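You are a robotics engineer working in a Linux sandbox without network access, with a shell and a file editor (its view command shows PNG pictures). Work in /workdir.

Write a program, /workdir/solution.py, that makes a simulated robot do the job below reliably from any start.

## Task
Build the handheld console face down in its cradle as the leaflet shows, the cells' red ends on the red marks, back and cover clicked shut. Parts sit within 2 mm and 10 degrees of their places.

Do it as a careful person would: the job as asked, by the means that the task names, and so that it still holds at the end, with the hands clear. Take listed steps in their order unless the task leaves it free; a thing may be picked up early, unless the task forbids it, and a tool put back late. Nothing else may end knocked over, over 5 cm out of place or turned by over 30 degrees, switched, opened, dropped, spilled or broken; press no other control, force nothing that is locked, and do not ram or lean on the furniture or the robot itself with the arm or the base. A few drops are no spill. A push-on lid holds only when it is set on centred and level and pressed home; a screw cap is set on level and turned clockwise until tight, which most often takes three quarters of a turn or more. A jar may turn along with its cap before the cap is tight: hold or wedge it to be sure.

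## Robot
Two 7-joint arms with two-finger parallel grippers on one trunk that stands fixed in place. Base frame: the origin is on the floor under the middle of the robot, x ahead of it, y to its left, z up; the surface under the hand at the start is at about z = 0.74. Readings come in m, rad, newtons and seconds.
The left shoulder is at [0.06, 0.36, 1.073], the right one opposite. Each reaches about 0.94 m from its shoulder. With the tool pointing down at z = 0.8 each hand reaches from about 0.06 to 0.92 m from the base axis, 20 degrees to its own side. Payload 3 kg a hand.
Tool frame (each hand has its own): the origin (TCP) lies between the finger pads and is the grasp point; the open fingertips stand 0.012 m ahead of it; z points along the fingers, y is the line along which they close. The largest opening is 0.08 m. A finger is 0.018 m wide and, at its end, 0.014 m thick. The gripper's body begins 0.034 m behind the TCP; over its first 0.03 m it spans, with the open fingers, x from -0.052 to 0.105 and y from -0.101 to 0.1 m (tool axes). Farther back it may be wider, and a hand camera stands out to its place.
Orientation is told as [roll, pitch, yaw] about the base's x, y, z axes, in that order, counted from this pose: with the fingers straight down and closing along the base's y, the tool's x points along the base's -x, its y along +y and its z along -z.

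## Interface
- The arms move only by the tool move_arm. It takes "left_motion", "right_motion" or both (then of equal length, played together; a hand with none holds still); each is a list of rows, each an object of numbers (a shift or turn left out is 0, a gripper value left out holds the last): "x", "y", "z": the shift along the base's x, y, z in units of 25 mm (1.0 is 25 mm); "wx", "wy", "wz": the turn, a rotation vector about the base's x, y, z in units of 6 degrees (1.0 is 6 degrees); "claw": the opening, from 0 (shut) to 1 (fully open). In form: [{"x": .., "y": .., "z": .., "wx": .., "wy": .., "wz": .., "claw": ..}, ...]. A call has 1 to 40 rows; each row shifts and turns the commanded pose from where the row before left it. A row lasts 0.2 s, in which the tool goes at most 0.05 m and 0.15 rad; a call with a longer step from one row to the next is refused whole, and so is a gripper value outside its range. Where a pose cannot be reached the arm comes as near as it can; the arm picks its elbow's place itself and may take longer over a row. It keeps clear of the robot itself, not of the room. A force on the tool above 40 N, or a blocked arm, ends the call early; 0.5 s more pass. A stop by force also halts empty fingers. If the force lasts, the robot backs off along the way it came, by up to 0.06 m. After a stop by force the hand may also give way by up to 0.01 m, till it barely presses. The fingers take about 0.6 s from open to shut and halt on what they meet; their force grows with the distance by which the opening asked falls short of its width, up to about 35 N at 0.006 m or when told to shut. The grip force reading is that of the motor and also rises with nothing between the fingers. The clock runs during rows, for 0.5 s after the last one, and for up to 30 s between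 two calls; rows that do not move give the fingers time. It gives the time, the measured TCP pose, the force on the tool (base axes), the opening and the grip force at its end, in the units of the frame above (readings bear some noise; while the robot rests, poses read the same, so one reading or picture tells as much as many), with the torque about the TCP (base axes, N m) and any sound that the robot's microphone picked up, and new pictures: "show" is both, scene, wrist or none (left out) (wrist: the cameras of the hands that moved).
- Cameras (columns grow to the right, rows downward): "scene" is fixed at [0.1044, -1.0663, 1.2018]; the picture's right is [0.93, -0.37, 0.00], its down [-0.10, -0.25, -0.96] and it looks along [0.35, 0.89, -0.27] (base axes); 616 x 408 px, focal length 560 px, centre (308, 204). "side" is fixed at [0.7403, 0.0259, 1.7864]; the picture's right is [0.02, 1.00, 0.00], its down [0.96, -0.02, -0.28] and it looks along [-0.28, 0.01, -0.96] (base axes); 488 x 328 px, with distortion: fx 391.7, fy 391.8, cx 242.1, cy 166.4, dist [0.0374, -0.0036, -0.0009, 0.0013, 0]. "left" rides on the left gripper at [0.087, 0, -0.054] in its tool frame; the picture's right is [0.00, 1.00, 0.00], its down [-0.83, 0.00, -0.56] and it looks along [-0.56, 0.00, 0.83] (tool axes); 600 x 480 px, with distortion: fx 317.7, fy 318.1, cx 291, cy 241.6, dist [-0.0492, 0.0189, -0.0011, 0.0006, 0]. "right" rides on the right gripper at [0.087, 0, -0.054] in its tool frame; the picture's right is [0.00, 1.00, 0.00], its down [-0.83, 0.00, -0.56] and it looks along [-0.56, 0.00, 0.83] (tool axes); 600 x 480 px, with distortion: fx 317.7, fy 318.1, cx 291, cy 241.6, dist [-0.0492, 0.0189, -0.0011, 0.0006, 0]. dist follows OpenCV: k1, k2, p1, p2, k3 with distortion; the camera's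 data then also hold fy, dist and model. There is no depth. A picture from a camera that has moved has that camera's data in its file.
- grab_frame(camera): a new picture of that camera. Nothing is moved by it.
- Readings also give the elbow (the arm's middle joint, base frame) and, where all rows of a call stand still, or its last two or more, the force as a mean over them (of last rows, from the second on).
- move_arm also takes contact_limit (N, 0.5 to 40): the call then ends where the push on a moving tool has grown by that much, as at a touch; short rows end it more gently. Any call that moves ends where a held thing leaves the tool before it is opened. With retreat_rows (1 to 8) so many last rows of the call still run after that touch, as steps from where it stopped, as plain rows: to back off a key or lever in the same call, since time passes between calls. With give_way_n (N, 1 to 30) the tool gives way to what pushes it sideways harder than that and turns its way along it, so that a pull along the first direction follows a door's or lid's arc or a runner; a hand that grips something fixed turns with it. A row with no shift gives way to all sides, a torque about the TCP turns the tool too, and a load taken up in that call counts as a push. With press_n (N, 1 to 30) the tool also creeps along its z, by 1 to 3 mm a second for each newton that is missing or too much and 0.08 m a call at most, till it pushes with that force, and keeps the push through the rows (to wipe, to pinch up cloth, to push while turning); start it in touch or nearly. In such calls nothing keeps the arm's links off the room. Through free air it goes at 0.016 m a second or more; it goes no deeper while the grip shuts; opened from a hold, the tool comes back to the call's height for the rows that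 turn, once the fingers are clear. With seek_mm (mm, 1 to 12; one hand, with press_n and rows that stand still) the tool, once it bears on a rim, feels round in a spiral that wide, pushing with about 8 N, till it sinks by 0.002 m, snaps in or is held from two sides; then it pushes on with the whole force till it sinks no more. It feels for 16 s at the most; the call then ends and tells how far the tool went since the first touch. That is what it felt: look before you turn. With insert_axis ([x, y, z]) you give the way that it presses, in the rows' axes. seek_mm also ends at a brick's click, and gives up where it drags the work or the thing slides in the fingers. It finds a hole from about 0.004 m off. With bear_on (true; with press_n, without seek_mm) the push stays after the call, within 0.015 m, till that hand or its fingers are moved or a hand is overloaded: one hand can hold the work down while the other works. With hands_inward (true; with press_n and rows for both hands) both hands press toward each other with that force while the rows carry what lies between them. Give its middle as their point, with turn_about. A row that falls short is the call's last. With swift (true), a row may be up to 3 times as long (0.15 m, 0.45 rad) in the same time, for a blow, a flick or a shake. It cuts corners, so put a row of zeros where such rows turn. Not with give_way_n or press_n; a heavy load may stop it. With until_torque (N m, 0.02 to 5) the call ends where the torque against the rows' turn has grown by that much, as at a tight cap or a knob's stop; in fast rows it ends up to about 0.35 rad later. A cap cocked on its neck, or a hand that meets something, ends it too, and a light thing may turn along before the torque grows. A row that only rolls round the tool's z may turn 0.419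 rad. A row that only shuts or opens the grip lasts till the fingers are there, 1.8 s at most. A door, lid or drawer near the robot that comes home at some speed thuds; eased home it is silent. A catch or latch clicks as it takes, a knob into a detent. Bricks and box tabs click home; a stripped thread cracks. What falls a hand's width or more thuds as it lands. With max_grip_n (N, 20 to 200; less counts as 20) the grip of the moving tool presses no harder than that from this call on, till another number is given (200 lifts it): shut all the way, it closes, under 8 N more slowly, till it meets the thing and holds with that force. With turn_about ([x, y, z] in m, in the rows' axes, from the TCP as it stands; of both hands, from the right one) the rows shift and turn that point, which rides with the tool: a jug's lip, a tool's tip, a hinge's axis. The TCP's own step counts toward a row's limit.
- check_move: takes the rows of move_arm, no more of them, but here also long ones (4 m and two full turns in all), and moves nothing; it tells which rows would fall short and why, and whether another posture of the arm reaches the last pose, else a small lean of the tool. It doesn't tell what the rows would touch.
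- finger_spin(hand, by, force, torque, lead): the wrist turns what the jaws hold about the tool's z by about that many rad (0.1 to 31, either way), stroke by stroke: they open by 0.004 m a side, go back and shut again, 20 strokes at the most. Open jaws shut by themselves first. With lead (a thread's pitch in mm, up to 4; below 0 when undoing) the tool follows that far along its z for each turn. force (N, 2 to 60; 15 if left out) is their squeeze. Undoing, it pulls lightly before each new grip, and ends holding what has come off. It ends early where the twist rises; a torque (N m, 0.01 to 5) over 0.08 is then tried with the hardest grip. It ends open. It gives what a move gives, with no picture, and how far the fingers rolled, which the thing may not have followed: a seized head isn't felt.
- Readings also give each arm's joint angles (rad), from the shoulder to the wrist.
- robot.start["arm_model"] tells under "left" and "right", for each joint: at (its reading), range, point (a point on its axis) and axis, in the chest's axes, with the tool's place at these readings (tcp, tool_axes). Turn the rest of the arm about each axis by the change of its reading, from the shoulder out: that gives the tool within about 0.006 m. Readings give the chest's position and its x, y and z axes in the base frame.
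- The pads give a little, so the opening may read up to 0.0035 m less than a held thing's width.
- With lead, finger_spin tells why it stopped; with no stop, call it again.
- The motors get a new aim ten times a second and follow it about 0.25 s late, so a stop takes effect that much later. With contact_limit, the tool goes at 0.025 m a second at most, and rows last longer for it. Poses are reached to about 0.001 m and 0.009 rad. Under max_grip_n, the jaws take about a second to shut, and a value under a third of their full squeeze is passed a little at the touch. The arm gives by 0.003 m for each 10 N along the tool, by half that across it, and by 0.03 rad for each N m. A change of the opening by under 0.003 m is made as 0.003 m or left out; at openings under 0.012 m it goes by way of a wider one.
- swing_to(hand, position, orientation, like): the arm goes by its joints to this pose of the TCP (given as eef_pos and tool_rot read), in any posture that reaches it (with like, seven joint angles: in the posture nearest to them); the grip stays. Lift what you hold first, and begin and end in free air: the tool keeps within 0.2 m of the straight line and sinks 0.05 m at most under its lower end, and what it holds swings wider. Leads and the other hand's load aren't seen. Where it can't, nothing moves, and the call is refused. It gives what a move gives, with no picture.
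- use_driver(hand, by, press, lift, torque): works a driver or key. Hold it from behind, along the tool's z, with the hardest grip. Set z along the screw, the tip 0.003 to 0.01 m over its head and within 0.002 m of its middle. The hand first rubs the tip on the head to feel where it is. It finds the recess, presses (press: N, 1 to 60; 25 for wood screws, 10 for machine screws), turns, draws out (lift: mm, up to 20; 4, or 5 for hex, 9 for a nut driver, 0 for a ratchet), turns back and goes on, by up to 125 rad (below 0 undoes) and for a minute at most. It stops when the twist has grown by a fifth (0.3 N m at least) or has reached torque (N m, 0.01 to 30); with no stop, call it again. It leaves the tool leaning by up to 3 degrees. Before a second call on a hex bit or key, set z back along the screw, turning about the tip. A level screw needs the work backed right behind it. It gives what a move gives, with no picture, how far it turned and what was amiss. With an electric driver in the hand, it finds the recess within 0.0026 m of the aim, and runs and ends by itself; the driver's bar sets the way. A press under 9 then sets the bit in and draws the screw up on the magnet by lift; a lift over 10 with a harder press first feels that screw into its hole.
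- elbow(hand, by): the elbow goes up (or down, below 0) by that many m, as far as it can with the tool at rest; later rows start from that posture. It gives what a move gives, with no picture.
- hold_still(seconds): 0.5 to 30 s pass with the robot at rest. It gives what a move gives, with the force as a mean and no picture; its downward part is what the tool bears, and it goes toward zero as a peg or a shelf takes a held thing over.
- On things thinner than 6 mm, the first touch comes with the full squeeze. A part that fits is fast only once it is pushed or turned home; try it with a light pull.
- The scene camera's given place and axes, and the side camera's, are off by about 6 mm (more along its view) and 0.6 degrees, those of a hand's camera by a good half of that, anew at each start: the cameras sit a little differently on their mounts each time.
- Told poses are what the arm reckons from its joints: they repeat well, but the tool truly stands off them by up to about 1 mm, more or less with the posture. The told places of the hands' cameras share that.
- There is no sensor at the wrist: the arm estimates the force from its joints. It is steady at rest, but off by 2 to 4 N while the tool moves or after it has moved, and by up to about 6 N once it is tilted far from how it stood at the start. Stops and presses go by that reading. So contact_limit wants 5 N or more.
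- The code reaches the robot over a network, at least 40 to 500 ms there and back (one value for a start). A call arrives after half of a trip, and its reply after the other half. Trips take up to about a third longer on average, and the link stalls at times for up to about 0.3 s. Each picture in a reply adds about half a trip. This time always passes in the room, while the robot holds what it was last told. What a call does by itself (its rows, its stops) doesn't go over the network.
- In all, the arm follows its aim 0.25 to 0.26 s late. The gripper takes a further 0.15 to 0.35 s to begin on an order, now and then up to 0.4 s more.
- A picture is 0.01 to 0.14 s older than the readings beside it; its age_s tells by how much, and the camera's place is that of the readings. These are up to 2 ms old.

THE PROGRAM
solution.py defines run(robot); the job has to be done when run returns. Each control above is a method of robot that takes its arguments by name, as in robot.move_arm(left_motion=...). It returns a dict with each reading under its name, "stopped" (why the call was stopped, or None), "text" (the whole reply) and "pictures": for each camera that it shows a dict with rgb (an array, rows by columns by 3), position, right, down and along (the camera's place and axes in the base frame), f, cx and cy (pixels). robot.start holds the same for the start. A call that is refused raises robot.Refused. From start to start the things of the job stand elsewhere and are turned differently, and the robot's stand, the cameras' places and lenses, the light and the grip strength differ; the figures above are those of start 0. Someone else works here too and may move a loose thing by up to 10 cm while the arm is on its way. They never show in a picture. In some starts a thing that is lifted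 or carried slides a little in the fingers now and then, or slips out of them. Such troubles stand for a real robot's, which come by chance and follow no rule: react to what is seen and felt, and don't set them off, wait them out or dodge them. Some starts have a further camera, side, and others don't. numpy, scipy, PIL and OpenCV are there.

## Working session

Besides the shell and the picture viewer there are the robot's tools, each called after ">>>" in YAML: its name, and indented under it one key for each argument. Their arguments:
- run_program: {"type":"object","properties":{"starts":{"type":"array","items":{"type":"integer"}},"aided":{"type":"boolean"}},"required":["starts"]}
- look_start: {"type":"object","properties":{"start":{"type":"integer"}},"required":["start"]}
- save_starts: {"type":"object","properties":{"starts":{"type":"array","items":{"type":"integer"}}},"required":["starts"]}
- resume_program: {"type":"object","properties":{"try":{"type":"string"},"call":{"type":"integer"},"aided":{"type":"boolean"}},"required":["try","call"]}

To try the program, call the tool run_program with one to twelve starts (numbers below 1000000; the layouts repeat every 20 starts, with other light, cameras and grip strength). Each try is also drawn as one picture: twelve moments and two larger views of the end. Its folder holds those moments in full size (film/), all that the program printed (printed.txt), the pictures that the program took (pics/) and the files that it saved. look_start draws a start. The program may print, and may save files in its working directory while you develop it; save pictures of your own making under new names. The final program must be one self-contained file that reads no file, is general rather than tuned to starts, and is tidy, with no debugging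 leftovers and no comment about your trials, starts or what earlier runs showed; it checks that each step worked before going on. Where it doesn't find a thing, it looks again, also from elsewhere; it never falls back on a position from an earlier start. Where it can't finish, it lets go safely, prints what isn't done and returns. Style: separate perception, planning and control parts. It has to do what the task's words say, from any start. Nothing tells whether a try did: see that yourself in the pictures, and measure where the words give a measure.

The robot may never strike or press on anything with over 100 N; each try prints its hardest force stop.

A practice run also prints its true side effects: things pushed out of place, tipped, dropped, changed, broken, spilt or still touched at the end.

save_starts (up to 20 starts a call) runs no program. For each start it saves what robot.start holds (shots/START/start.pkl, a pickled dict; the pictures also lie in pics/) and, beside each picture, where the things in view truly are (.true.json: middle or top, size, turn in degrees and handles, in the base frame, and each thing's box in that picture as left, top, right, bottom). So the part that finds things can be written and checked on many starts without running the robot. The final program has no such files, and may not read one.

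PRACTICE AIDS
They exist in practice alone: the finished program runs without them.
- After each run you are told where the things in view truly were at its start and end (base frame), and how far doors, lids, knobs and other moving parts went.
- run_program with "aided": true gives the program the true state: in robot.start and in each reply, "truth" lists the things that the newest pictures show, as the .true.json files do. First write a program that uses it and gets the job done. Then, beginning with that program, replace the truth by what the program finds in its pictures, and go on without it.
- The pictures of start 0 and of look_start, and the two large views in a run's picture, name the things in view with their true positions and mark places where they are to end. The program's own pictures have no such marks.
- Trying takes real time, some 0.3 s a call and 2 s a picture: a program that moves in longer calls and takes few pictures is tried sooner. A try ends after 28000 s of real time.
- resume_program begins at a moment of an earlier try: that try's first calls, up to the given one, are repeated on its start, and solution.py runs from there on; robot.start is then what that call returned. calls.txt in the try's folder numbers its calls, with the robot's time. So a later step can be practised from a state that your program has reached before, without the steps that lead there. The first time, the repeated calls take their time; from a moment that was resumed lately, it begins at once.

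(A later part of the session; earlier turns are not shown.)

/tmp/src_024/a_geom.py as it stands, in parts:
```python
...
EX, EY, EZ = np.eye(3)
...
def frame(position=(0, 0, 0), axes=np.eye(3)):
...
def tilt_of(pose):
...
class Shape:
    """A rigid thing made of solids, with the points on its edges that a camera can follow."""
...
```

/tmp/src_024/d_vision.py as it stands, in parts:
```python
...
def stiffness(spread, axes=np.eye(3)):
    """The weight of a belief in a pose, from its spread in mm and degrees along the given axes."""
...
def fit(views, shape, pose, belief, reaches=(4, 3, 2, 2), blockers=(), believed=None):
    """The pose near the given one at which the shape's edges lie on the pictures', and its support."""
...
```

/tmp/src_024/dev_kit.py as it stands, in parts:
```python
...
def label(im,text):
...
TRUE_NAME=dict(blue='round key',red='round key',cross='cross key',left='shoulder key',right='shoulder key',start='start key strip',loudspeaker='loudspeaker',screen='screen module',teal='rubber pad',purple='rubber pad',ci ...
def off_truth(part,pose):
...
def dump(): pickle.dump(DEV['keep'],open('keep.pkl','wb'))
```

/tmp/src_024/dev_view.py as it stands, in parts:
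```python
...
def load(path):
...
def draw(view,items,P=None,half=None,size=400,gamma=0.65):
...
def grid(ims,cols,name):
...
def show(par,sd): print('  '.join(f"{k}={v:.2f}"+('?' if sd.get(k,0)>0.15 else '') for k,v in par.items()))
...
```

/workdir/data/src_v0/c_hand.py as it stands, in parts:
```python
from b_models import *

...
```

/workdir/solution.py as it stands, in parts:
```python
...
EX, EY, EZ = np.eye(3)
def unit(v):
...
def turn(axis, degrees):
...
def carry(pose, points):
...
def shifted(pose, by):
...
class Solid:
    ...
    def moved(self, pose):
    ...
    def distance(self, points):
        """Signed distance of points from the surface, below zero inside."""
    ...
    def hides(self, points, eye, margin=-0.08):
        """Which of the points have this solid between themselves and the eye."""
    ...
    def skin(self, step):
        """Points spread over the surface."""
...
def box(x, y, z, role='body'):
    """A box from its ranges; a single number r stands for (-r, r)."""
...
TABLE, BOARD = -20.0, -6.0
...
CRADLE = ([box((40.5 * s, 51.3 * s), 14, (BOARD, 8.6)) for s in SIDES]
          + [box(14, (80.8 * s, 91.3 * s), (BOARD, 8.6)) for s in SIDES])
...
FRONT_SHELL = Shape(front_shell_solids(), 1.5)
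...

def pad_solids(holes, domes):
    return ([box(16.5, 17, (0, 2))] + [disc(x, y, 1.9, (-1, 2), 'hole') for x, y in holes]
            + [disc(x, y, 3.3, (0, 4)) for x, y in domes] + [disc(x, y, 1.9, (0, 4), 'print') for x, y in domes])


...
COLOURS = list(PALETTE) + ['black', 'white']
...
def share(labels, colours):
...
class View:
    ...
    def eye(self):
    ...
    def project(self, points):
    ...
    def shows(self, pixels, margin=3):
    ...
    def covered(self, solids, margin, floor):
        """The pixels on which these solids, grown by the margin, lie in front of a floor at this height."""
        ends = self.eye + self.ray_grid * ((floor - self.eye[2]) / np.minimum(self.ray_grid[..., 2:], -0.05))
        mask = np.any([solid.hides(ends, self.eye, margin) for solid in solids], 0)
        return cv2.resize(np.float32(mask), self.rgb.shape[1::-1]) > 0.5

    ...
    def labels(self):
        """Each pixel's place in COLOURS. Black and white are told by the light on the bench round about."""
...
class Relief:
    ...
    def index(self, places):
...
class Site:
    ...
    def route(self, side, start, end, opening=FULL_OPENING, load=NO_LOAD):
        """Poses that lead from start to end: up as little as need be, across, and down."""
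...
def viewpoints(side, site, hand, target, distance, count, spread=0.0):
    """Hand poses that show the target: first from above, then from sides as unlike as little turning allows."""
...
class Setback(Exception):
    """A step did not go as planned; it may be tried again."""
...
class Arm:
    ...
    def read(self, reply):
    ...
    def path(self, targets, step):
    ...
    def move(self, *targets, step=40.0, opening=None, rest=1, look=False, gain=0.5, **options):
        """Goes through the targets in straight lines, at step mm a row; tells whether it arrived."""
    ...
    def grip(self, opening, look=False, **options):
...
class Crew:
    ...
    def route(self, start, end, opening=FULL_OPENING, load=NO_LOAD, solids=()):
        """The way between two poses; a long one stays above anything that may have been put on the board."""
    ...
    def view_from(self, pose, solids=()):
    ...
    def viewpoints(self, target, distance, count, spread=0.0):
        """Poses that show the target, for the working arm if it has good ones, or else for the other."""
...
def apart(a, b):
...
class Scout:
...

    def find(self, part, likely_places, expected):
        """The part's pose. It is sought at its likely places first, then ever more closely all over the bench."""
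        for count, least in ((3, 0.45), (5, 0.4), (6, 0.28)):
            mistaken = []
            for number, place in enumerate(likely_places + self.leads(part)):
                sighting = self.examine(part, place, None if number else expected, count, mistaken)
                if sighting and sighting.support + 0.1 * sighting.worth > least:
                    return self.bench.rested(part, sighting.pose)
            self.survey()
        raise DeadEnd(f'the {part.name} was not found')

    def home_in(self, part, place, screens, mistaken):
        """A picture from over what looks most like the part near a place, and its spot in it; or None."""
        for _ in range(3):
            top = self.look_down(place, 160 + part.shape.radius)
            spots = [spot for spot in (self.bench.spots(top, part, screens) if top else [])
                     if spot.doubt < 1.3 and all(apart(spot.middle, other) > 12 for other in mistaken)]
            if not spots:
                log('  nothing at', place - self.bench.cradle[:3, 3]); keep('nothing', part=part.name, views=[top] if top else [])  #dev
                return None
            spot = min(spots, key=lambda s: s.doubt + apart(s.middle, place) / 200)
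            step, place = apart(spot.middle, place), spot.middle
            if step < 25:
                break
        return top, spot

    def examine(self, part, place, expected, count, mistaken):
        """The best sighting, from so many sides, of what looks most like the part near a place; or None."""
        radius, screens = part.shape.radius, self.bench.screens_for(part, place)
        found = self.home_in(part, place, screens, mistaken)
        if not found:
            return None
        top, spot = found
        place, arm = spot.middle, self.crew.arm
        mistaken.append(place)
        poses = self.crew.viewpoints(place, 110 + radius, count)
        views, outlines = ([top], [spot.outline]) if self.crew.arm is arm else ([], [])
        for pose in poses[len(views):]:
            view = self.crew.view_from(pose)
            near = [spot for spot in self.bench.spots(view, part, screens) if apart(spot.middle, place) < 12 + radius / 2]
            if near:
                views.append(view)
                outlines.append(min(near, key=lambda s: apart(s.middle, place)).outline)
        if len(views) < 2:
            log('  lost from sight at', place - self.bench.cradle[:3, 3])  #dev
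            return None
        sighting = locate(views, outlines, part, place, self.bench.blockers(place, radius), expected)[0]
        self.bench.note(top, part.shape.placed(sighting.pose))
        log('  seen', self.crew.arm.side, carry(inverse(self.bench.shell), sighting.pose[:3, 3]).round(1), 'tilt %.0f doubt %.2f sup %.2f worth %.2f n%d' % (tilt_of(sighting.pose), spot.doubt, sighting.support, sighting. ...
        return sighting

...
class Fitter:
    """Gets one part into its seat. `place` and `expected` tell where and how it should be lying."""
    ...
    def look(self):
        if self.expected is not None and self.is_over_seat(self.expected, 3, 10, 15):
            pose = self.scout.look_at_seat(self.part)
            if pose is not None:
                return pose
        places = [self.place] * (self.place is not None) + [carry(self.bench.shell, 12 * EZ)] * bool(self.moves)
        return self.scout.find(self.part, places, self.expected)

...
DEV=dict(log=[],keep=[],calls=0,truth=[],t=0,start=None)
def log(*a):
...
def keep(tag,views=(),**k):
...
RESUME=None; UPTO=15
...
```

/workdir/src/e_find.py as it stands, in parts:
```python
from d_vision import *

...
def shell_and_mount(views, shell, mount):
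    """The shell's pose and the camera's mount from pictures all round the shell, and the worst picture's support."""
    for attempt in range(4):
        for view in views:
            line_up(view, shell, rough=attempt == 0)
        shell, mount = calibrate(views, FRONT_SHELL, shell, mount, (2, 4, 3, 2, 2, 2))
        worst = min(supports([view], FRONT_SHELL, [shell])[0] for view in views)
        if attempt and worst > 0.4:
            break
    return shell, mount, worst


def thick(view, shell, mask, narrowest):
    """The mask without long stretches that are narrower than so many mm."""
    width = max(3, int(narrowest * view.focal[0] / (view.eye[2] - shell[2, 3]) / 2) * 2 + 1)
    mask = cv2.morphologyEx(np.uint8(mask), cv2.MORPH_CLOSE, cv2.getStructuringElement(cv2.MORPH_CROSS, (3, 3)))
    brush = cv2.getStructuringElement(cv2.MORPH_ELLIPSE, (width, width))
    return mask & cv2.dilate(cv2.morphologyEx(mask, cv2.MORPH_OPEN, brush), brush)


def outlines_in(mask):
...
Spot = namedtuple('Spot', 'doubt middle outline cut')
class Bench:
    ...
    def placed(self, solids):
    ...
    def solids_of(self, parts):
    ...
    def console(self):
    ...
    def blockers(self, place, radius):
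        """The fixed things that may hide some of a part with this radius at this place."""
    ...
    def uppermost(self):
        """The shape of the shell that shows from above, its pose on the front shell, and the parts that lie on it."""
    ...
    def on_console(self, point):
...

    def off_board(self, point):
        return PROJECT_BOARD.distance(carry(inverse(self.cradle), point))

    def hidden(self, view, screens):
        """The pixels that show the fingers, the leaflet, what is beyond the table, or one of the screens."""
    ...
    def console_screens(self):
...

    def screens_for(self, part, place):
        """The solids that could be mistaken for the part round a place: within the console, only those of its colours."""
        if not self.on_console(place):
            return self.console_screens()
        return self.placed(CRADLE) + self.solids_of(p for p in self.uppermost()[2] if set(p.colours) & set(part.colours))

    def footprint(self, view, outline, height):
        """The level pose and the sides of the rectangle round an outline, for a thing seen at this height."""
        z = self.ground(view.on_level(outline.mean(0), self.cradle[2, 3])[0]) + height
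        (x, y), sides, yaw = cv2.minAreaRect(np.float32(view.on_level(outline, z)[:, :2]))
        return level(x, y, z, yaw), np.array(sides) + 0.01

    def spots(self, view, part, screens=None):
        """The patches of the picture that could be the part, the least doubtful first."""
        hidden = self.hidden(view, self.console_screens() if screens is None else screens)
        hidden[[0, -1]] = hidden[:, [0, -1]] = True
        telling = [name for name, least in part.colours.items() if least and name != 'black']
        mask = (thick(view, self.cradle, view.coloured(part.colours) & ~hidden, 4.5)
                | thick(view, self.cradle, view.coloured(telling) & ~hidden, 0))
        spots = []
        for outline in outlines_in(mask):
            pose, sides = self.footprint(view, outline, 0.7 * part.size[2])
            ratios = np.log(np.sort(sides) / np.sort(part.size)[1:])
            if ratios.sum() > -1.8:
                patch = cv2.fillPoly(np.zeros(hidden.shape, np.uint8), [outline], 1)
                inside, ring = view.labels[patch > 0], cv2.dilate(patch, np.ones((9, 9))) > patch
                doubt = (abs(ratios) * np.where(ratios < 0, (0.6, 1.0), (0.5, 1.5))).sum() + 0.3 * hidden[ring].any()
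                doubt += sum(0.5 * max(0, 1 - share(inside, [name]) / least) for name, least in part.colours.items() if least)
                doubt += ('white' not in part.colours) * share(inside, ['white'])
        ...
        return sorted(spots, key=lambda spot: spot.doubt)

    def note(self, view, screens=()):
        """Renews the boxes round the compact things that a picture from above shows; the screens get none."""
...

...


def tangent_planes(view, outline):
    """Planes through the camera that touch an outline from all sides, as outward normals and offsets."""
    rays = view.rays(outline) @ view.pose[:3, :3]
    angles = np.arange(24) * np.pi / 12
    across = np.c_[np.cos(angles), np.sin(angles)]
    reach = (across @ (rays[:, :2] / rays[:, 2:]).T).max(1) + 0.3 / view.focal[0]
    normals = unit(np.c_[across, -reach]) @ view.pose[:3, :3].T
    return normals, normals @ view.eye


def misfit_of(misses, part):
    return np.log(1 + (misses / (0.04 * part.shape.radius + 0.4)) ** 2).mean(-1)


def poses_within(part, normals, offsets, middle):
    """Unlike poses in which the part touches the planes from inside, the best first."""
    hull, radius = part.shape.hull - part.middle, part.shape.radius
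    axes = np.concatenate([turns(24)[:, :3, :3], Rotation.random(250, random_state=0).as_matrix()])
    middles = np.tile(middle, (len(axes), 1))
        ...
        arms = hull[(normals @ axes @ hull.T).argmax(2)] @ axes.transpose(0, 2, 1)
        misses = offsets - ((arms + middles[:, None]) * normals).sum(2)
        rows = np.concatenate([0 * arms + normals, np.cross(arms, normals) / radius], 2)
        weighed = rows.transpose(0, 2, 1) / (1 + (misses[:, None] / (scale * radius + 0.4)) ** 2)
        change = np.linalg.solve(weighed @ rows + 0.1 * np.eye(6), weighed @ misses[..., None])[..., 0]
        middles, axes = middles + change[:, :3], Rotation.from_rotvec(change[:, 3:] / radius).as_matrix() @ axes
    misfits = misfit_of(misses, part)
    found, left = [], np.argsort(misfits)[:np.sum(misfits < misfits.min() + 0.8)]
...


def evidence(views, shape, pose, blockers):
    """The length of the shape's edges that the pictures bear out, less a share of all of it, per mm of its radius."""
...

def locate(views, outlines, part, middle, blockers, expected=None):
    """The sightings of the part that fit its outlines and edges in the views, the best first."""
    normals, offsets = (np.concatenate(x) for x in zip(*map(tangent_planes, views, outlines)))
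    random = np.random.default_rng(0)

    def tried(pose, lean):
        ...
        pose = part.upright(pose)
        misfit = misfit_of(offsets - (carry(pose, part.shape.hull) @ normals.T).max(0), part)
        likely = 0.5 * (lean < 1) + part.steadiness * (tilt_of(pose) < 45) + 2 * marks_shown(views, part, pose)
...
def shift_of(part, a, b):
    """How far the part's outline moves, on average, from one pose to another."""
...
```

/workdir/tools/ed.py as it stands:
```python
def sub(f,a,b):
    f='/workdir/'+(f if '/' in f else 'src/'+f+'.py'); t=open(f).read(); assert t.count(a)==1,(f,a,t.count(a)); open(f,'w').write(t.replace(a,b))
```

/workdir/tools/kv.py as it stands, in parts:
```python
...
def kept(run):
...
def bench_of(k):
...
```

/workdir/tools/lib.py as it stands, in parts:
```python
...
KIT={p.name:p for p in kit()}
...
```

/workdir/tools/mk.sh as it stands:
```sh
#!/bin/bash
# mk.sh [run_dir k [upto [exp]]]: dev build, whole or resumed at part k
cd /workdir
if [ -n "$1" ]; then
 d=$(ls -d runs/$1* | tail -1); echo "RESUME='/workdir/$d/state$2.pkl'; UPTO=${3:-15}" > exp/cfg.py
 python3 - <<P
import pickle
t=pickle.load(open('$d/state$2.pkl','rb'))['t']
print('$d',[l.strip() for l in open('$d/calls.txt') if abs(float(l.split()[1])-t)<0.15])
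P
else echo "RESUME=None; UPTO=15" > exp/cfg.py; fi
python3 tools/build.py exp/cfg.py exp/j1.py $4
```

View /workdir/view/kv.png

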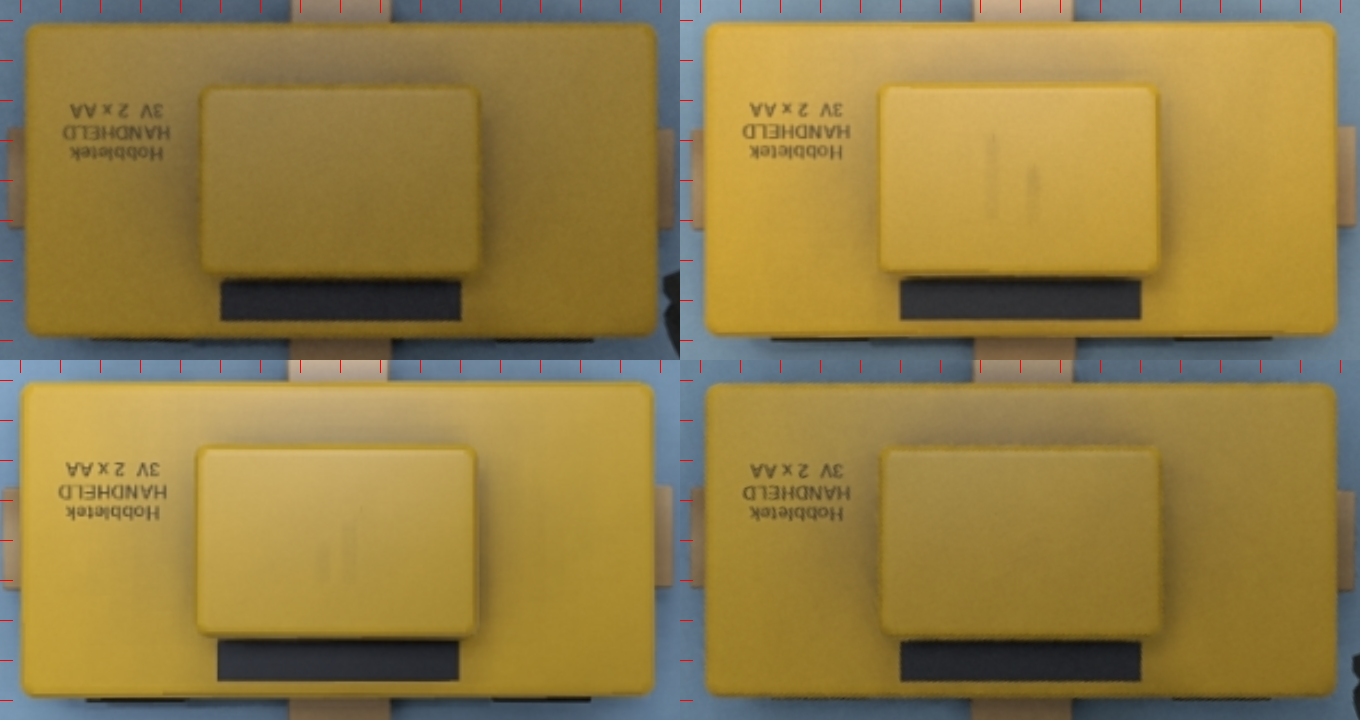

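```bash
cd /workdir; cat > /tmp/e2.py <<'E'
import sys; sys.path.insert(0,'/workdir/tools')
from ed import sub
sub('b_models',"""def pad_solids(""","""LETTERING = box((-20, -4), (-70, -42), (26, 26.3))


def pad_solids(""")
sub('d_vision',"""        mask = np.any([solid.hides(ends, self.eye, margin) for solid in solids], 0)
""","""        mask = np.zeros(ends.shape[:2], bool)
        for solid in solids:
            mask |= solid.hides(ends, self.eye, margin)
""")
E_='e_find'
sub(E_,"""def thick(view, shell, mask, narrowest):
    \"\"\"The mask without long stretches that are narrower than so many mm.\"\"\"
    width = max(3, int(narrowest * view.focal[0] / (view.eye[2] - shell[2, 3]) / 2) * 2 + 1)
    mask = cv2.morphologyEx(np.uint8(mask), cv2.MORPH_CLOSE, cv2.getStructuringElement(cv2.MORPH_CROSS, (3, 3)))
    brush = cv2.getStructuringElement(cv2.MORPH_ELLIPSE, (width, width))
    return""","""def brush_of(view, shell, width):
    \"\"\"A round brush that is so many mm wide at the height of the shell.\"\"\"
    pixels = max(3, int(width * view.focal[0] / (view.eye[2] - shell[2, 3]) / 2) * 2 + 1)
    return cv2.getStructuringElement(cv2.MORPH_ELLIPSE, (pixels, pixels))


def thick(view, shell, mask, narrowest):
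    \"\"\"The mask without long stretches that are narrower than so many mm.\"\"\"
    mask = cv2.morphologyEx(np.uint8(mask), cv2.MORPH_CLOSE, cv2.getStructuringElement(cv2.MORPH_CROSS, (3, 3)))
    brush = brush_of(view, shell, narrowest)
    return""")
a=open('/workdir/src/e_find.py').read()
i=a.index("    def screens_for("); j=a.index("    def footprint(")
a=a[:i]+'''    def lookalikes(self, view, part):
        """The pixels in which the cradle or the console has some of the part's colours. Holes and prints are dark."""
        floor, mask = self.cradle[2, 3] + TABLE, np.zeros(view.labels.shape, bool)
        for shape, seat, colours in [(FRONT_SHELL, np.eye(4), ['yellow'])] + [(p.shape, p.seat, p.colours) for p in self.seated]:
            alike = any(name in part.colours for name in colours)
            mask[view.covered(shape.placed(self.shell @ seat), 1.5 if alike else -1, floor)] = alike
            if 'grey' in part.colours:
                mask |= view.covered([s.moved(self.shell @ seat) for s in shape.solids if s.role != 'body'], 1.5, floor)
        return mask | view.covered(self.placed(CRADLE), 1.5, floor)

    def strange_edges(self, view):
        """The pixels on clear edges that the cradle and the console do not account for."""
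        shape, seat, parts = self.uppermost()
        solids = [s.moved(self.shell @ seat) for s in shape.solids] + self.solids_of(parts) + self.placed(CRADLE)
        pixels = view.project(np.concatenate([s.skin(1) if s.is_round else s.edges(1)[0] for s in solids]
                                             + [LETTERING.moved(self.shell).skin(1)]))
        known = np.zeros(view.labels.shape, np.uint8)
        known[tuple(np.rint(pixels[view.shows(pixels)]).astype(int).T[::-1])] = 1
        return (np.linalg.norm(view.ridges, axis=2) > 0.5) & ~np.bool_(cv2.dilate(known, brush_of(view, self.shell, 4)))

    def patches(self, view, part, near_console):
        """Outlines round the pixels that show the part if anything does, and the pixels in which it would not show.

        Where it lies before things of its own colour, only its edges tell of it.
        """
        blind = self.hidden(view, [] if near_console else self.console_screens())
        blind[[0, -1]] = blind[:, [0, -1]] = True
        coloured = view.coloured(part.colours) & ~blind
        alike = self.lookalikes(view, part) if near_console else blind
        telling = view.coloured([name for name, least in part.colours.items() if least and name != 'black']) & coloured
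        mask = thick(view, self.cradle, coloured & ~alike, 4.5) | thick(view, self.cradle, telling & ~alike, 0)
        if not near_console:
            return outlines_in(mask), blind
        edges = np.uint8(self.strange_edges(view) & alike) & cv2.erode(np.uint8(coloured), np.ones((5, 5)))
        for outline in outlines_in(edges):
            if np.ptp(outline, axis=0).max() >= len(brush_of(view, self.shell, 5)):
                cv2.polylines(mask, [outline], True, 1)
        groups = cv2.connectedComponents(mask | np.uint8(coloured & alike))[1] * mask
        return [cv2.convexHull(cv2.findNonZero(np.uint8(groups == k)))[:, 0] for k in np.unique(groups)[1:]], blind | alike

'''+a[j:]
i=a.index("    def spots("); j=a.index("    def note(")
a=a[:i]+'''    def spots(self, view, part, near_console=False):
        """The patches of the picture that could be the part, the least doubtful first."""
        outlines, blind = self.patches(view, part, near_console)
        near_blind = cv2.dilate(np.uint8(blind), np.ones((9, 9))) > 0
        backdrop = COLOURS if near_console else ['mat', 'table', 'tan', 'black']
        spots = []
        for outline in outlines:
            pose, sides = self.footprint(view, outline, 0.7 * part.size[2])
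            ratios, cut = np.log(np.sort(sides) / np.sort(part.size)[1:]), near_blind[outline[:, 1], outline[:, 0]]
            if ratios.sum() > -1.8:
                patch = cv2.fillPoly(np.zeros(blind.shape, np.uint8), [outline], 1)
                inside, ring = view.labels[patch > 0], view.labels[cv2.dilate(patch, np.ones((9, 9))) > patch]
                doubt = (abs(ratios) * np.where(ratios < 0, (0.6, 1.0), (0.5, 1.5))).sum() + 0.3 * cut.any()
                doubt += sum(0.5 * max(0, 1 - share(inside, [name]) / least) for name, least in part.colours.items() if least)
                doubt += ('white' not in part.colours) * share(inside, ['white']) + 0.8 * max(0, 0.7 - share(ring, backdrop))
                spots.append(Spot(doubt + self.off_board(pose[:3, 3]) / 300, pose[:3, 3], outline, cut))
        return sorted(spots, key=lambda spot: spot.doubt)

'''+a[j:]
open('/workdir/src/e_find.py','w').write(a)
sub(E_,'''def tangent_planes(view, outline):
    """Planes through the camera that touch an outline from all sides, as outward normals and offsets."""
    rays = view.rays(outline) @ view.pose[:3, :3]
    angles = np.arange(24) * np.pi / 12
    across = np.c_[np.cos(angles), np.sin(angles)]
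    reach = (across @ (rays[:, :2] / rays[:, 2:]).T).max(1) + 0.3 / view.focal[0]
    normals = unit(np.c_[across, -reach]) @ view.pose[:3, :3].T
    return normals, normals @ view.eye
''','''Planes = namedtuple('Planes', 'normals offsets cut')


def tangent_planes(view, spot):
    """Planes through the camera that touch a spot from all sides. Where it is cut, the part may reach beyond them."""
    rays = view.rays(spot.outline) @ view.pose[:3, :3]
    angles = np.arange(24) * np.pi / 12
    across = np.c_[np.cos(angles), np.sin(angles)]
    reaches = across @ (rays[:, :2] / rays[:, 2:]).T + 0.3 / view.focal[0]
    normals = unit(np.c_[across, -reaches.max(1)]) @ view.pose[:3, :3].T
    return normals, normals @ view.eye, spot.cut[reaches.argmax(1)]


def misses_of(planes, reaches):
    """How far a part that reaches so far along their normals falls short of the planes, and how much that counts."""
    misses = planes.offsets - reaches
    return misses, np.where(planes.cut & (misses < 0), 0.2, 1.0)
''')
sub(E_,'''def misfit_of(misses, part):
    return np.log(1 + (misses / (0.04 * part.shape.radius + 0.4)) ** 2).mean(-1)
''','''def misfit_of(part, misses, weights):
    return (weights * np.log(1 + (misses / (0.04 * part.shape.radius + 0.4)) ** 2)).mean(-1)
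''')
sub(E_,"def poses_within(part, normals, offsets, middle):","def poses_within(part, planes, middle):")
sub(E_,"hull, radius = part.shape.hull - part.middle, part.shape.radius\n","hull, radius, normals = part.shape.hull - part.middle, part.shape.radius, planes.normals\n")
sub(E_,"misses = offsets - ((arms + middles[:, None]) * normals).sum(2)","misses, weights = misses_of(planes, ((arms + middles[:, None]) * normals).sum(2))")
sub(E_,"weighed = rows.transpose(0, 2, 1) / (1 + (misses[:, None] / (scale * radius + 0.4)) ** 2)","weighed = rows.transpose(0, 2, 1) * (weights / (1 + (misses / (scale * radius + 0.4)) ** 2))[:, None]")
sub(E_,"misfits = misfit_of(misses, part)","misfits = misfit_of(part, misses, weights)")
sub(E_,'''def locate(views, outlines, part, middle, blockers, expected=None):
    """The sightings of the part that fit its outlines and edges in the views, the best first."""
    normals, offsets = (np.concatenate(x) for x in zip(*map(tangent_planes, views, outlines)))
''','''def locate(views, spots, part, middle, blockers, expected=None):
    """The sightings of the part that fit its spots and edges in the views, the best first. Some views may lack a spot."""
    planes = Planes(*map(np.concatenate, zip(*(tangent_planes(view, spot) for view, spot in zip(views, spots) if spot))))
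''')
sub(E_,"misfit = misfit_of(offsets - (carry(pose, part.shape.hull) @ normals.T).max(0), part)","misfit = misfit_of(part, *misses_of(planes, (carry(pose, part.shape.hull) @ planes.normals.T).max(0)))")
sub(E_,"poses_within(part, normals, offsets, middle)\n","poses_within(part, planes, middle)\n")
sub(E_,'''    def off_board(''','''    def off_console(self, point):
        return box(40, 80, (TABLE, 60)).moved(self.cradle).distance(point)

    def off_board(''')
H='h_scout'
sub(H,"self.examine(part, place, None if number else expected, count, mistaken)","self.examine(part, place, None if number else expected, count, mistaken, strayed)")
sub(H,'''    def find(self, part, likely_places, expected):
        """The part's pose. It is sought at its likely places first, then ever more closely all over the bench."""
''','''    def find(self, part, likely_places, expected, strayed):
        """The part's pose. It is sought at its likely places first, then ever more closely all over the bench.

        Only a part that may have strayed is sought in the console.
        """
''')
sub(H,"def home_in(self, part, place, screens, mistaken):","def home_in(self, part, place, near_console, mistaken):")
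sub(H,"self.bench.spots(top, part, screens) if top","self.bench.spots(top, part, near_console) if top")
sub(H,"if spot.doubt < 1.3 and all","if spot.doubt < 1.3 + 0.5 * near_console and all")
sub(H,'''    def examine(self, part, place, expected, count, mistaken):''','''    def examine(self, part, place, expected, count, mistaken, strayed):''')
sub(H,'''        radius, screens = part.shape.radius, self.bench.screens_for(part, place)
        found = self.home_in(part, place, screens, mistaken)
''','''        radius = part.shape.radius
        near_console = strayed and self.bench.off_console(place) < radius + 15
        found = self.home_in(part, place, near_console, mistaken)
''')
sub(H,'''        poses = self.crew.viewpoints(place, 110 + radius, count)
        views, outlines = ([top], [spot.outline]) if self.crew.arm is arm else ([], [])
        for pose in poses[len(views):]:
            view = self.crew.view_from(pose)
            near = [spot for spot in self.bench.spots(view, part, screens) if apart(spot.middle, place) < 12 + radius / 2]
            if near:
                views.append(view)
                outlines.append(min(near, key=lambda s: apart(s.middle, place)).outline)
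        if len(views) < 2:
            log('  lost from sight at', place - self.bench.cradle[:3, 3])  #dev
            return None
        sighting = locate(views, outlines, part, place,''','''        poses = self.crew.viewpoints(place, 110 + radius, count + near_console)
        views, spots = ([top], [spot]) if self.crew.arm is arm else ([], [])
        for pose in poses[len(views):]:
            views.append(self.crew.view_from(pose))
            near = [s for s in self.bench.spots(views[-1], part, near_console) if apart(s.middle, place) < 12 + radius / 2]
            spots.append(min(near, key=lambda s: apart(s.middle, place), default=None))
        if sum(map(bool, spots)) < 2:
            log('  lost from sight at', place - self.bench.cradle[:3, 3]); keep('lost', part=part.name, views=views, place=place, near=near_console)  #dev
            return None
        sighting = locate(views, spots, part, place,''')
sub(H,"outlines=outlines, place=place, expected=expected)","near=near_console, place=place, expected=expected)")
sub(H,"keep('nothing', part=part.name,","keep('nothing', part=part.name, near=near_console, place=place,")
sub('i_job',"self.scout.find(self.part, places, self.expected)","self.scout.find(self.part, places, self.expected, self.moves > 0)")
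E
python3 /tmp/e2.py; cat > exp/drop.py <<'E'
# dev only: lets each part fall once over the console
real_carry=Fitter.carry_along
def carry_along(self,hold,route,step):
    arm,part=self.crew.arm,self.part; k=len(self.bench.seated)
    if 'rng' not in DEV:
        DEV['rng']=np.random.default_rng(int(arm.robot.start['pictures']['left']['rgb'].sum())+SEED); DEV['k0']=K0 if RESUME else int(DEV['rng'].choice(FIRSTS))
    rng=DEV['rng']
    if step==25 and k>=DEV['k0'] and not getattr(self,'dropped',0) and self.bench.on_console(route[-1][:3,3]) and part.name not in SKIP:
        self.dropped=1; seat=self.bench.shell@part.seat; r=part.shape.radius
        off=rng.uniform(-1,1,2)*((48,85) if r<30 else (30,40))
        where=carry(self.bench.shell,(*off,0)); end=route[-1]
        end=shifted(end,(where-seat[:3,3])*(1,1,0))@turn(EZ,rng.uniform(-25,25)); end[2,3]=max(p[2,3] for p in route[1:])
        arm.move(*self.crew.route(arm.aim,end,arm.opening,carry(DEV['held'],part.skin[::3])),step=25)
        arm.grip(min(80,arm.opening+10)); arm.grip(max(0,hold.width-6)) if False else None
        arm.reply=dict(arm.reply,stopped='the held thing left the tool'); log('  DROP',off.round(0))
        raise Setback('dropped')
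    return real_carry(self,hold,route,step)
Fitter.carry_along=carry_along
real_put=Fitter.put
def put(self,transfer,held,first): DEV['held']=held; return real_put(self,transfer,held,first)
Fitter.put=put
SEED=0; K0=0; FIRSTS=(0,2,2,5,8,11); SKIP=()
E
tools/mk.sh "" "" "" exp/drop.py; tail -5 solution.py
```

```text
built 2103 lines
Fitter.carry_along=carry_along
real_put=Fitter.put
def put(self,transfer,held,first): DEV['held']=held; return real_put(self,transfer,held,first)
Fitter.put=put
SEED=0; K0=0; FIRSTS=(0,2,2,5,8,11); SKIP=()
```

```bash
cd /workdir/tools; cat > w4.py <<'E'
# re-locates the kept sightings: w4.py RUN part t0:t1 [near]
from kv import *
def relocate(k,near=None,show=None):
    part=KIT[k['part']]; V=views(k); B=bench_of(k); place=k['place']; near=k.get('near',False) if near is None else near
    S=[min([s for s in B.spots(v,part,near) if apart(s.middle,place)<12+part.shape.radius/2],key=lambda s:apart(s.middle,place),default=None) for v in V]
    g=locate(V,S,part,place,B.blockers(place,part.shape.radius),k.get('expected'))[0] if sum(map(bool,S))>1 else None
    if show is not None:
        for v,s in zip(V,S):
            w=copy(v); w.rgb=v.rgb.copy()
            if s:
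                cv2.polylines(w.rgb,[s.outline],True,(0,255,0),1)
                for p in s.outline[s.cut]: w.rgb[p[1],p[0]]=(255,0,0)
            show.append(label(draw(w,[(part.shape,g.pose)] if g else [],place,part.shape.radius*1.15+14,330),'%s %.0f d%.2f'%(k['part'],k['t'],s.doubt if s else -1)))
    return g,S
if __name__=='__main__':
    ims=[]; rng=[float(x) for x in sys.argv[3].split(':')]
    for k in kept(sys.argv[1]):
        if k['tag'] in('seen','lost') and any(p in k['part'] for p in sys.argv[2].split(',')) and rng[0]<=k['t']<=rng[1]:
            t=time.time(); g,S=relocate(k,True if len(sys.argv)>4 else None,ims); DEV['truth']=k['truth']; part=KIT[k['part']]
            print(k['tag'],k['part'],round(k['t']),[round(s.doubt,2) if s else None for s in S],g and ('sup %.2f worth %.2f tilt %.0f'%(g.support,g.worth,tilt_of(g.pose)),round(shift_of(part,min((g.pose@w for w in part.ways),key=lambda p:shift_of(part,p,k['pose'])),k['pose']),1) if 'pose' in k else '',off_truth(part,g.pose)),'%.1fs'%(time.time()-t))
    if ims: grid(ims[:16],4,'kv')
E
OMP_NUM_THREADS=1 python3 w4.py 024_start38 key,speak,back,cell,cover 0:740 | cut -c1-170;  OMP_NUM_THREADS=1 python3 w4.py 024_start38 strip 640:800 near| cut -c1-170
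```

```text
seen blue key 140 [np.float64(0.15), np.float64(0.69), np.float64(0.69)] ('sup 0.63 worth 3.55 tilt 0', np.float64(0.0), 'TRUE [0.2 0.4 0.4] tilt 0') 1.6s
seen red key 192 [np.float64(0.18), np.float64(0.67), np.float64(0.67)] ('sup 0.68 worth 4.17 tilt 0', np.float64(0.0), 'TRUE [0.1 0.2 0.6] tilt 0') 1.5s
seen cross key 253 [np.float64(0.76), np.float64(0.7), np.float64(0.73)] ('sup 0.25 worth -1.18 tilt 126', np.float64(0.0), 'TRUE [-88.   69.8  -8.9] tilt 65') 3.7s
seen cross key 266 [np.float64(0.31), np.float64(0.84), np.float64(0.7)] ('sup 0.43 worth 1.31 tilt 65', np.float64(0.0), 'TRUE [0.1 0.4 0.6] tilt 65') 3.2s
seen cross key 311 [np.float64(0.05), np.float64(0.38), np.float64(0.24)] ('sup 0.54 worth 3.95 tilt 0', np.float64(0.0), 'TRUE [0.4 0.3 0.2] tilt 0') 2.2s
seen left shoulder key 354 [np.float64(0.28), np.float64(0.72), np.float64(0.44)] ('sup 0.51 worth 1.56 tilt 93', np.float64(0.0), 'TRUE [1.  1.3 1.1] tilt 90') 1.3s
seen left shoulder key 393 [np.float64(0.12), np.float64(0.28), np.float64(0.29)] ('sup 0.42 worth 2.49 tilt 102', np.float64(0.0), 'TRUE [ 1.1 -0.  -0.7] tilt 90') 3.4s
seen left shoulder key 431 [np.float64(0.09), np.float64(0.33), np.float64(0.31)] ('sup 0.43 worth 2.47 tilt 0', np.float64(0.0), 'TRUE [0.8 0.7 2.2] tilt 180') 3.0s
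seen right shoulder key 492 [np.float64(0.22), np.float64(0.48), np.float64(0.33)] ('sup 0.46 worth 1.95 tilt 0', np.float64(0.0), 'TRUE [ 0.3 -0.2  1.2] tilt 0') 3.1s
seen right shoulder key 531 [np.float64(0.12), np.float64(0.31), np.float64(0.4)] ('sup 0.43 worth 2.93 tilt 0', np.float64(0.0), 'TRUE [0.4 0.1 0.8] tilt 0') 3.0s
seen start key strip 590 [np.float64(0.15), np.float64(0.31), np.float64(0.31)] ('sup 0.63 worth 3.98 tilt 0', np.float64(0.0), 'TRUE [0.3 0.1 0.4] tilt 0') 1.5s
seen start key strip 628 [np.float64(0.76), np.float64(1.36), np.float64(1.14)] ('sup 0.40 worth 0.82 tilt 108', np.float64(2.3), 'TRUE [-0.1 -0.7  1.1] tilt 102') 3.3s
seen start key strip 687 [np.float64(0.77), np.float64(0.62), np.float64(1.05), np.float64(0.85), np.float64(0.7)] ('sup 0.40 worth 1.06 tilt 103', np.float64(0.2), 'TRUE
seen start key strip 727 [np.float64(0.43), np.float64(0.68), np.float64(0.59)] ('sup 0.39 worth 0.97 tilt 75', np.float64(0.1), 'TRUE [-0.3  0.4  0.6] tilt 74') 3.3s
seen start key strip 687 [np.float64(0.38), np.float64(0.86), np.float64(1.08), np.float64(1.05), np.float64(0.34)] ('sup 0.40 worth 1.04 tilt 102', np.float64(0.0), 'TRU
seen start key strip 727 [np.float64(0.13), np.float64(0.24), np.float64(0.59)] ('sup 0.40 worth 0.70 tilt 75', np.float64(0.0), 'TRUE [-0.3  0.4  0.6] tilt 74') 4.2s
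seen start key strip 769 [np.float64(0.2), np.float64(0.19), np.float64(0.31)] ('sup 0.48 worth 2.53 tilt 73', np.float64(0.0), 'TRUE [0. 0. 1.] tilt 74') 4.1s
```

```bash
cd /workdir; for d in runs/024_* runs/023_* runs/017_*; do echo -n "${d##*/}: "; grep CHECK $d/log.txt | sed -E 's/.*TRUE //' | awk '{t=$NF; if (t+0>3) printf "%s; ", $0}'; echo; done; grep -A40 "LEFT SH" runs/024_start38/log.txt | grep -E "seen|CHECK" | head -5; python3 tools/kv.py 024_start38 seen shoulder 380:440
```

```text
024_start25: [0.5 0.8 7.2] tilt 7; [0.3 0.9 0.5] tilt 11; [-0.8 -0.3  6.9] tilt 7; 
024_start28: [ 0.7 -0.5  7.6] tilt 7; [1.1 0.1 0.7] tilt 11; [ 1.  -0.4  7.4] tilt 7; [1.2 0.1 0.5] tilt 11; 
024_start31: 
024_start33: 
024_start34: 
024_start35: 
024_start36: [0.3 0.6 7.6] tilt 8; [0.3 0.4 0.6] tilt 12; [-0.1  0.5  7.3] tilt 8; 
024_start37: [-0.3 -0.8  6.4] tilt 9; [ 0.1 -0.3  0.6] tilt 12; [0.1 0.3 7.5] tilt 8; [0.4 0.3 0.4] tilt 11; 
024_start38: [1.  0.4 0.7] tilt 180; [0.7 0.2 7.5] tilt 7; [ 0.1 -0.4  0.5] tilt 11; [ 0.8 -0.7  7.3] tilt 8; [ 0.7 -0.3  0.5] tilt 11; 
024_start39: [ 0.7 -0.5  7.4] tilt 6; [-0.3 -0.5  0.5] tilt 11; [ 1.1 -0.3  7. ] tilt 8; [-0.2  0.   0.4] tilt 11; 
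024_start40: [0.8 0.5 7.2] tilt 7; [0.2 0.3 0.4] tilt 12; [-0.2  0.2  7.2] tilt 8; [0.3 0.  0.3] tilt 11; 
024_start46: [-0.4  0.   4.2] tilt 18; [-0.7  0.2  6.9] tilt 8; [-0.2  0.3  0.1] tilt 17; [-0.6  0.3  6. ] tilt 10; 
023_start2: [ 0.8 -0.4  7.5] tilt 7; [ 0.5 -0.5  2.5] tilt 11; [ 1.7 -0.9  7.4] tilt 6; [ 0.9 -0.6  0.7] tilt 11; 
023_start9: [1.1 0.4 7.7] tilt 11; [1.1 0.2 0.5] tilt 18; [1.3 0.6 7.4] tilt 7; [0.6 0.6 0.6] tilt 10; 
017_start0: [-2.9 -0.6  4.3] tilt 41; 
017_start1: [-0.3 -0.3  4.7] tilt 8; [-0.3 -0.3 -0.3] tilt 12; [-0.3  0.7  5.7] tilt 9; [-0.3  0.7 -0.3] tilt 8; 
017_start10: [-0.2  0.   5.8] tilt 7; [-0.2  0.  -0.2] tilt 11; [ 0.8 -0.   5.8] tilt 8; [ 0.8 -0.  -0.2] tilt 5; 
017_start11: [ 2.1  1.8 13. ] tilt 11; 
017_start12: [-0.1  0.8  6. ] tilt 8; [-0.1  0.8 -0. ] tilt 15; [-0.1  0.8  5. ] tilt 9; 
017_start2: 
017_start3: [0.1 0.1 5.9] tilt 7; [ 0.1  0.1 -0.1] tilt 12; [0.1 0.1 5.9] tilt 8; [ 0.1  0.1 -0.1] tilt 4; 
017_start4: 
017_start6: [-1.8 -0.3  5. ] tilt 29; 
017_start7: [-1.2  0.3  5.5] tilt 7; [-0.2 -0.7 -0.5] tilt 11; [-0.2  0.4  5.5] tilt 8; 
017_start8: [-0.  -0.3  5.8] tilt 7; [-0.  -0.3 -0.2] tilt 12; [-0.  -0.3  5.8] tilt 9; 
017_start9: [0.1 0.9 2.1] tilt 6; [0.8 0.9 2.1] tilt 6; 
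 353.5   seen left [-200.2 -176.1  -12.7] tilt 93 doubt 0.28 sup 0.51 worth 1.56 n3 TRUE [1.  1.3 1.1] tilt 90
 393.1   seen left [-125.6  -99.6   -0.1] tilt 102 doubt 0.12 sup 0.42 worth 2.49 n3 TRUE [ 1.1 -0.  -0.7] tilt 90
 430.8   seen left [-110.4  -90.5   -8.1] tilt 0 doubt 0.09 sup 0.43 worth 2.47 n3 TRUE [0.8 0.7 2.2] tilt 180
 480.0   CHECK [ 0.12  0.41 -0.22] [-0.3 -1.   0.4] 0.47 TRUE [1.  0.4 0.7] tilt 180
 492.0   seen left [-101.8 -349.7   -6.6] tilt 0 doubt 0.22 sup 0.46 worth 1.95 n3 TRUE [ 0.3 -0.2  1.2] tilt 0
6
```

View /workdir/view/kv.png

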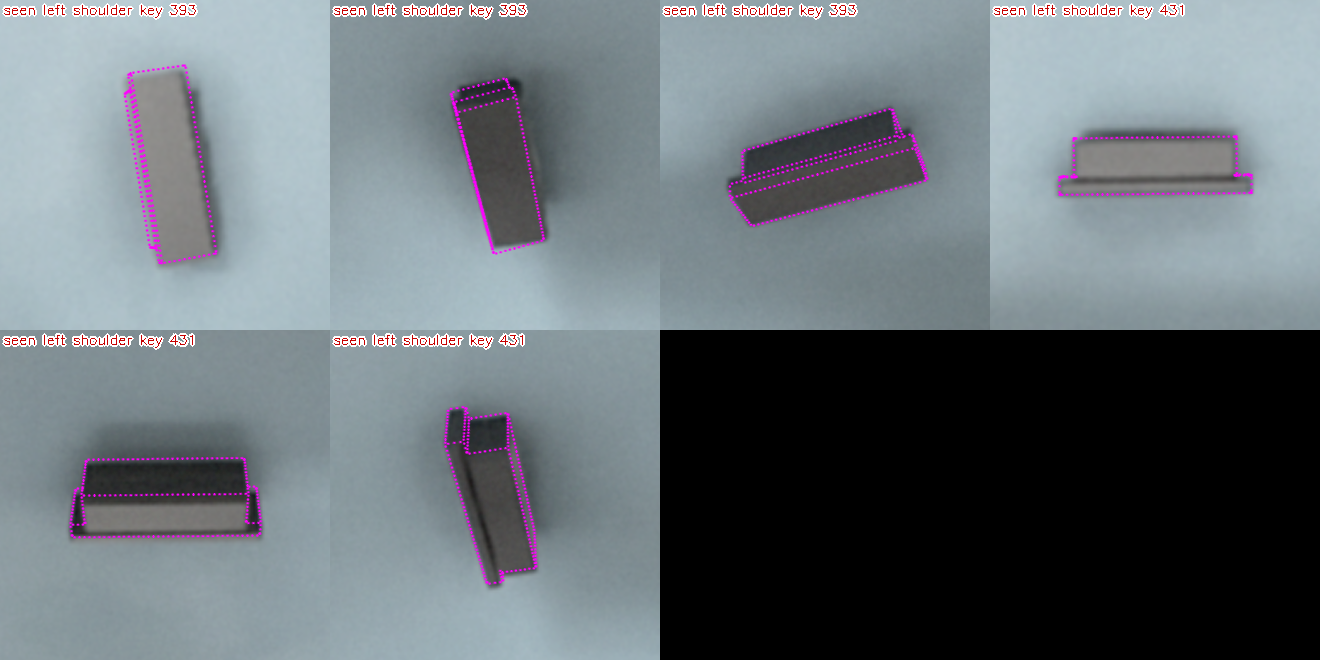

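```bash
cd /workdir/tools; cat > w5.py <<'E'
# gathers all sightings with truth into one file
from kv import *
out=[]
for d in sorted(glob.glob('/workdir/runs/0[12]*')):
    try: K=kept(d.split('/')[-1])
    except Exception: continue
    for k in K:
        if k['tag']=='seen' and k['truth'] and 'place' in k:
            part=KIT[k['part']]; c=carry(k['pose'],part.middle)
            T=[t for t in k['truth'] if t['name']==TRUE_NAME[part.name.split()[0]] and np.linalg.norm(1000*np.array(t['centre'])-c)<8]
            if T: out.append(dict(k,run=d.split('/')[-1],true=T[0],truth=T))
pickle.dump(out,open('/workdir/data/seen.pkl','wb'))
from collections import Counter
print(Counter((k['part'].split()[-2] if 'key' in k['part'] else k['part'],int(round((k['true'].get('tilt') or 0)/45)*45)) for k in out))
print(out[0]['true'])
for k in out:
    e,t=tilt_of(k['pose']),k['true'].get('tilt') or 0
    if abs(e-t)>9 and 'cell' not in k['part']: print(k['run'],k['part'],round(k['t']),round(e),t)
E
python3 w5.py
```

```text
Counter({('shoulder', 0): 76, ('back shell', 0): 52, ('teal pad', 0): 49, ('purple pad', 0): 43, ('red', 45): 38, ('cover', 0): 32, ('blue', 0): 30, ('key', 90): 30, ('red', 0): 29, ('cross', 0): 29, ('loudspeaker', 0): 27, ('key', 0): 26, ('screen', 0): 24, ('near cell', 0): 23, ('circuit board', 0): 20, ('far cell', 0): 19, ('shoulder', 90): 16, ('shoulder', 180): 11, ('shoulder', 45): 5, ('loudspeaker', 135): 3, ('cover', 45): 3, ('cross', 45): 3, ('loudspeaker', 180): 1, ('blue', 90): 1, ('red', 90): 1})
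{'name': 'round key', 'centre': [0.586, -0.245, 0.759], 'size': [0.013, 0.013, 0.01], 'yaw': -174.0, 'tilt': 0, 'foot_top_z': [0.754, 0.764]}
017_start4 start key strip 509 90 102
017_start4 start key strip 553 90 102
017_start4 start key strip 629 89 102
017_start4 start key strip 669 116 102
017_start4 start key strip 848 90 102
017_start4 start key strip 901 90 102
017_start8 start key strip 606 90 74
024_start37 right shoulder key 498 0 180
024_start38 left shoulder key 393 102 90
024_start38 left shoulder key 431 0 180
```

```bash
cd /workdir/tools; cat > w6.py <<'E'
from kv import *
D=[k for k in pickle.load(open('/workdir/data/seen.pkl','rb')) if 'shoulder' in k['part']]
part=KIT['left shoulder key']; FL=frame((0,0,5.5))@turn(EX,180)@frame((0,0,-5.5))
base=part.shape.solids
def step(c,h): return [box((-4.5,-1.7),15.35,(h,10)),box((-1.7,4.5),13,(h,10)),box((-4.5+c*.7,-1.7-c*.7),15.35-c,(0,h)),box((-1.7+c*.7,4.5-c),13-c,(0,h))]
M=dict(now=part.shape,s1=Shape(step(1,1.5),0.8),s2=Shape(step(0.8,2),0.8))
R={m:[] for m in M}
flat=[k for k in D if k['true']['tilt'] in(0,180)]
up=[k for k in flat if k['true']['tilt']==0][::3]; dn=[k for k in flat if k['true']['tilt']==180]
for k in dn+up:
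    V=views(k); B=bench_of(k); p=k['pose']; p=p if tilt_of(p)<90 else p@FL
    for m,S in M.items():
        e=[]
        for q in(p,p@FL):
            fs=[fit(V,S,shifted(q,dz*EZ),stiffness((2,2,2,.001,.001,6)),(3,3,2,2,2,2)) for dz in(-1,0,1)]
            e.append(max((evidence(V,S,f[0],[]),f[1]) for f in fs))
        R[m].append((e[0][0]-e[1][0],e[k['true']['tilt']==180][1]))
for m in M:
    r=np.array(R[m]); print(m,'down',r[:len(dn),0],'sup %.2f'%r[:len(dn),1].mean(),'\n   up',np.sort(r[len(dn):,0]),'sup %.2f'%r[len(dn):,1].mean())
ims=[]
for k in dn[:2]+dn[-2:]+[k for k in D if k['true']['tilt']==90][::4]:
    for v in views(k)[:2]: ims.append(draw(v,[],carry(k['pose'],part.middle),18,330,0.5))
grid(ims[:16],4,'kv')
E
OMP_NUM_THREADS=1 python3 w6.py
```

```text
now down [-1.18 -0.81 -1.3  -1.18 -1.13 -1.14 -1.31 -1.03 -1.42 -0.82 -1.49] sup 0.52 
   up [0.54 0.6  0.65 0.67 0.68 0.69 0.69 0.7  0.7  0.71 0.71 0.71 0.71 0.71 0.71 0.72 0.73 0.73 0.73 0.73 0.74 0.74 0.74 0.74 0.75 0.77] sup 0.47
s1 down [-2.1  -1.04 -1.82 -2.33 -2.37 -3.26 -3.42 -2.17 -2.91 -1.91 -3.6 ] sup 0.49 
   up [1.21 1.52 1.68 1.71 1.74 1.88 1.88 1.92 1.94 1.95 1.95 1.95 1.95 1.96 1.98 1.99 2.02 2.02 2.07 2.08 2.12 2.13 2.16 2.25 2.27 2.36] sup 0.48
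s2 down [-1.94 -0.98 -2.53 -2.99 -3.1  -3.17 -3.7  -2.43 -2.99 -1.94 -4.21] sup 0.51 
   up [0.82 1.04 1.1  1.25 1.28 1.29 1.33 1.36 1.4  1.41 1.43 1.48 1.48 1.49 1.51 1.53 1.66 1.67 1.67 1.71 1.73 1.8  1.85 1.89 1.9  1.99] sup 0.45
```

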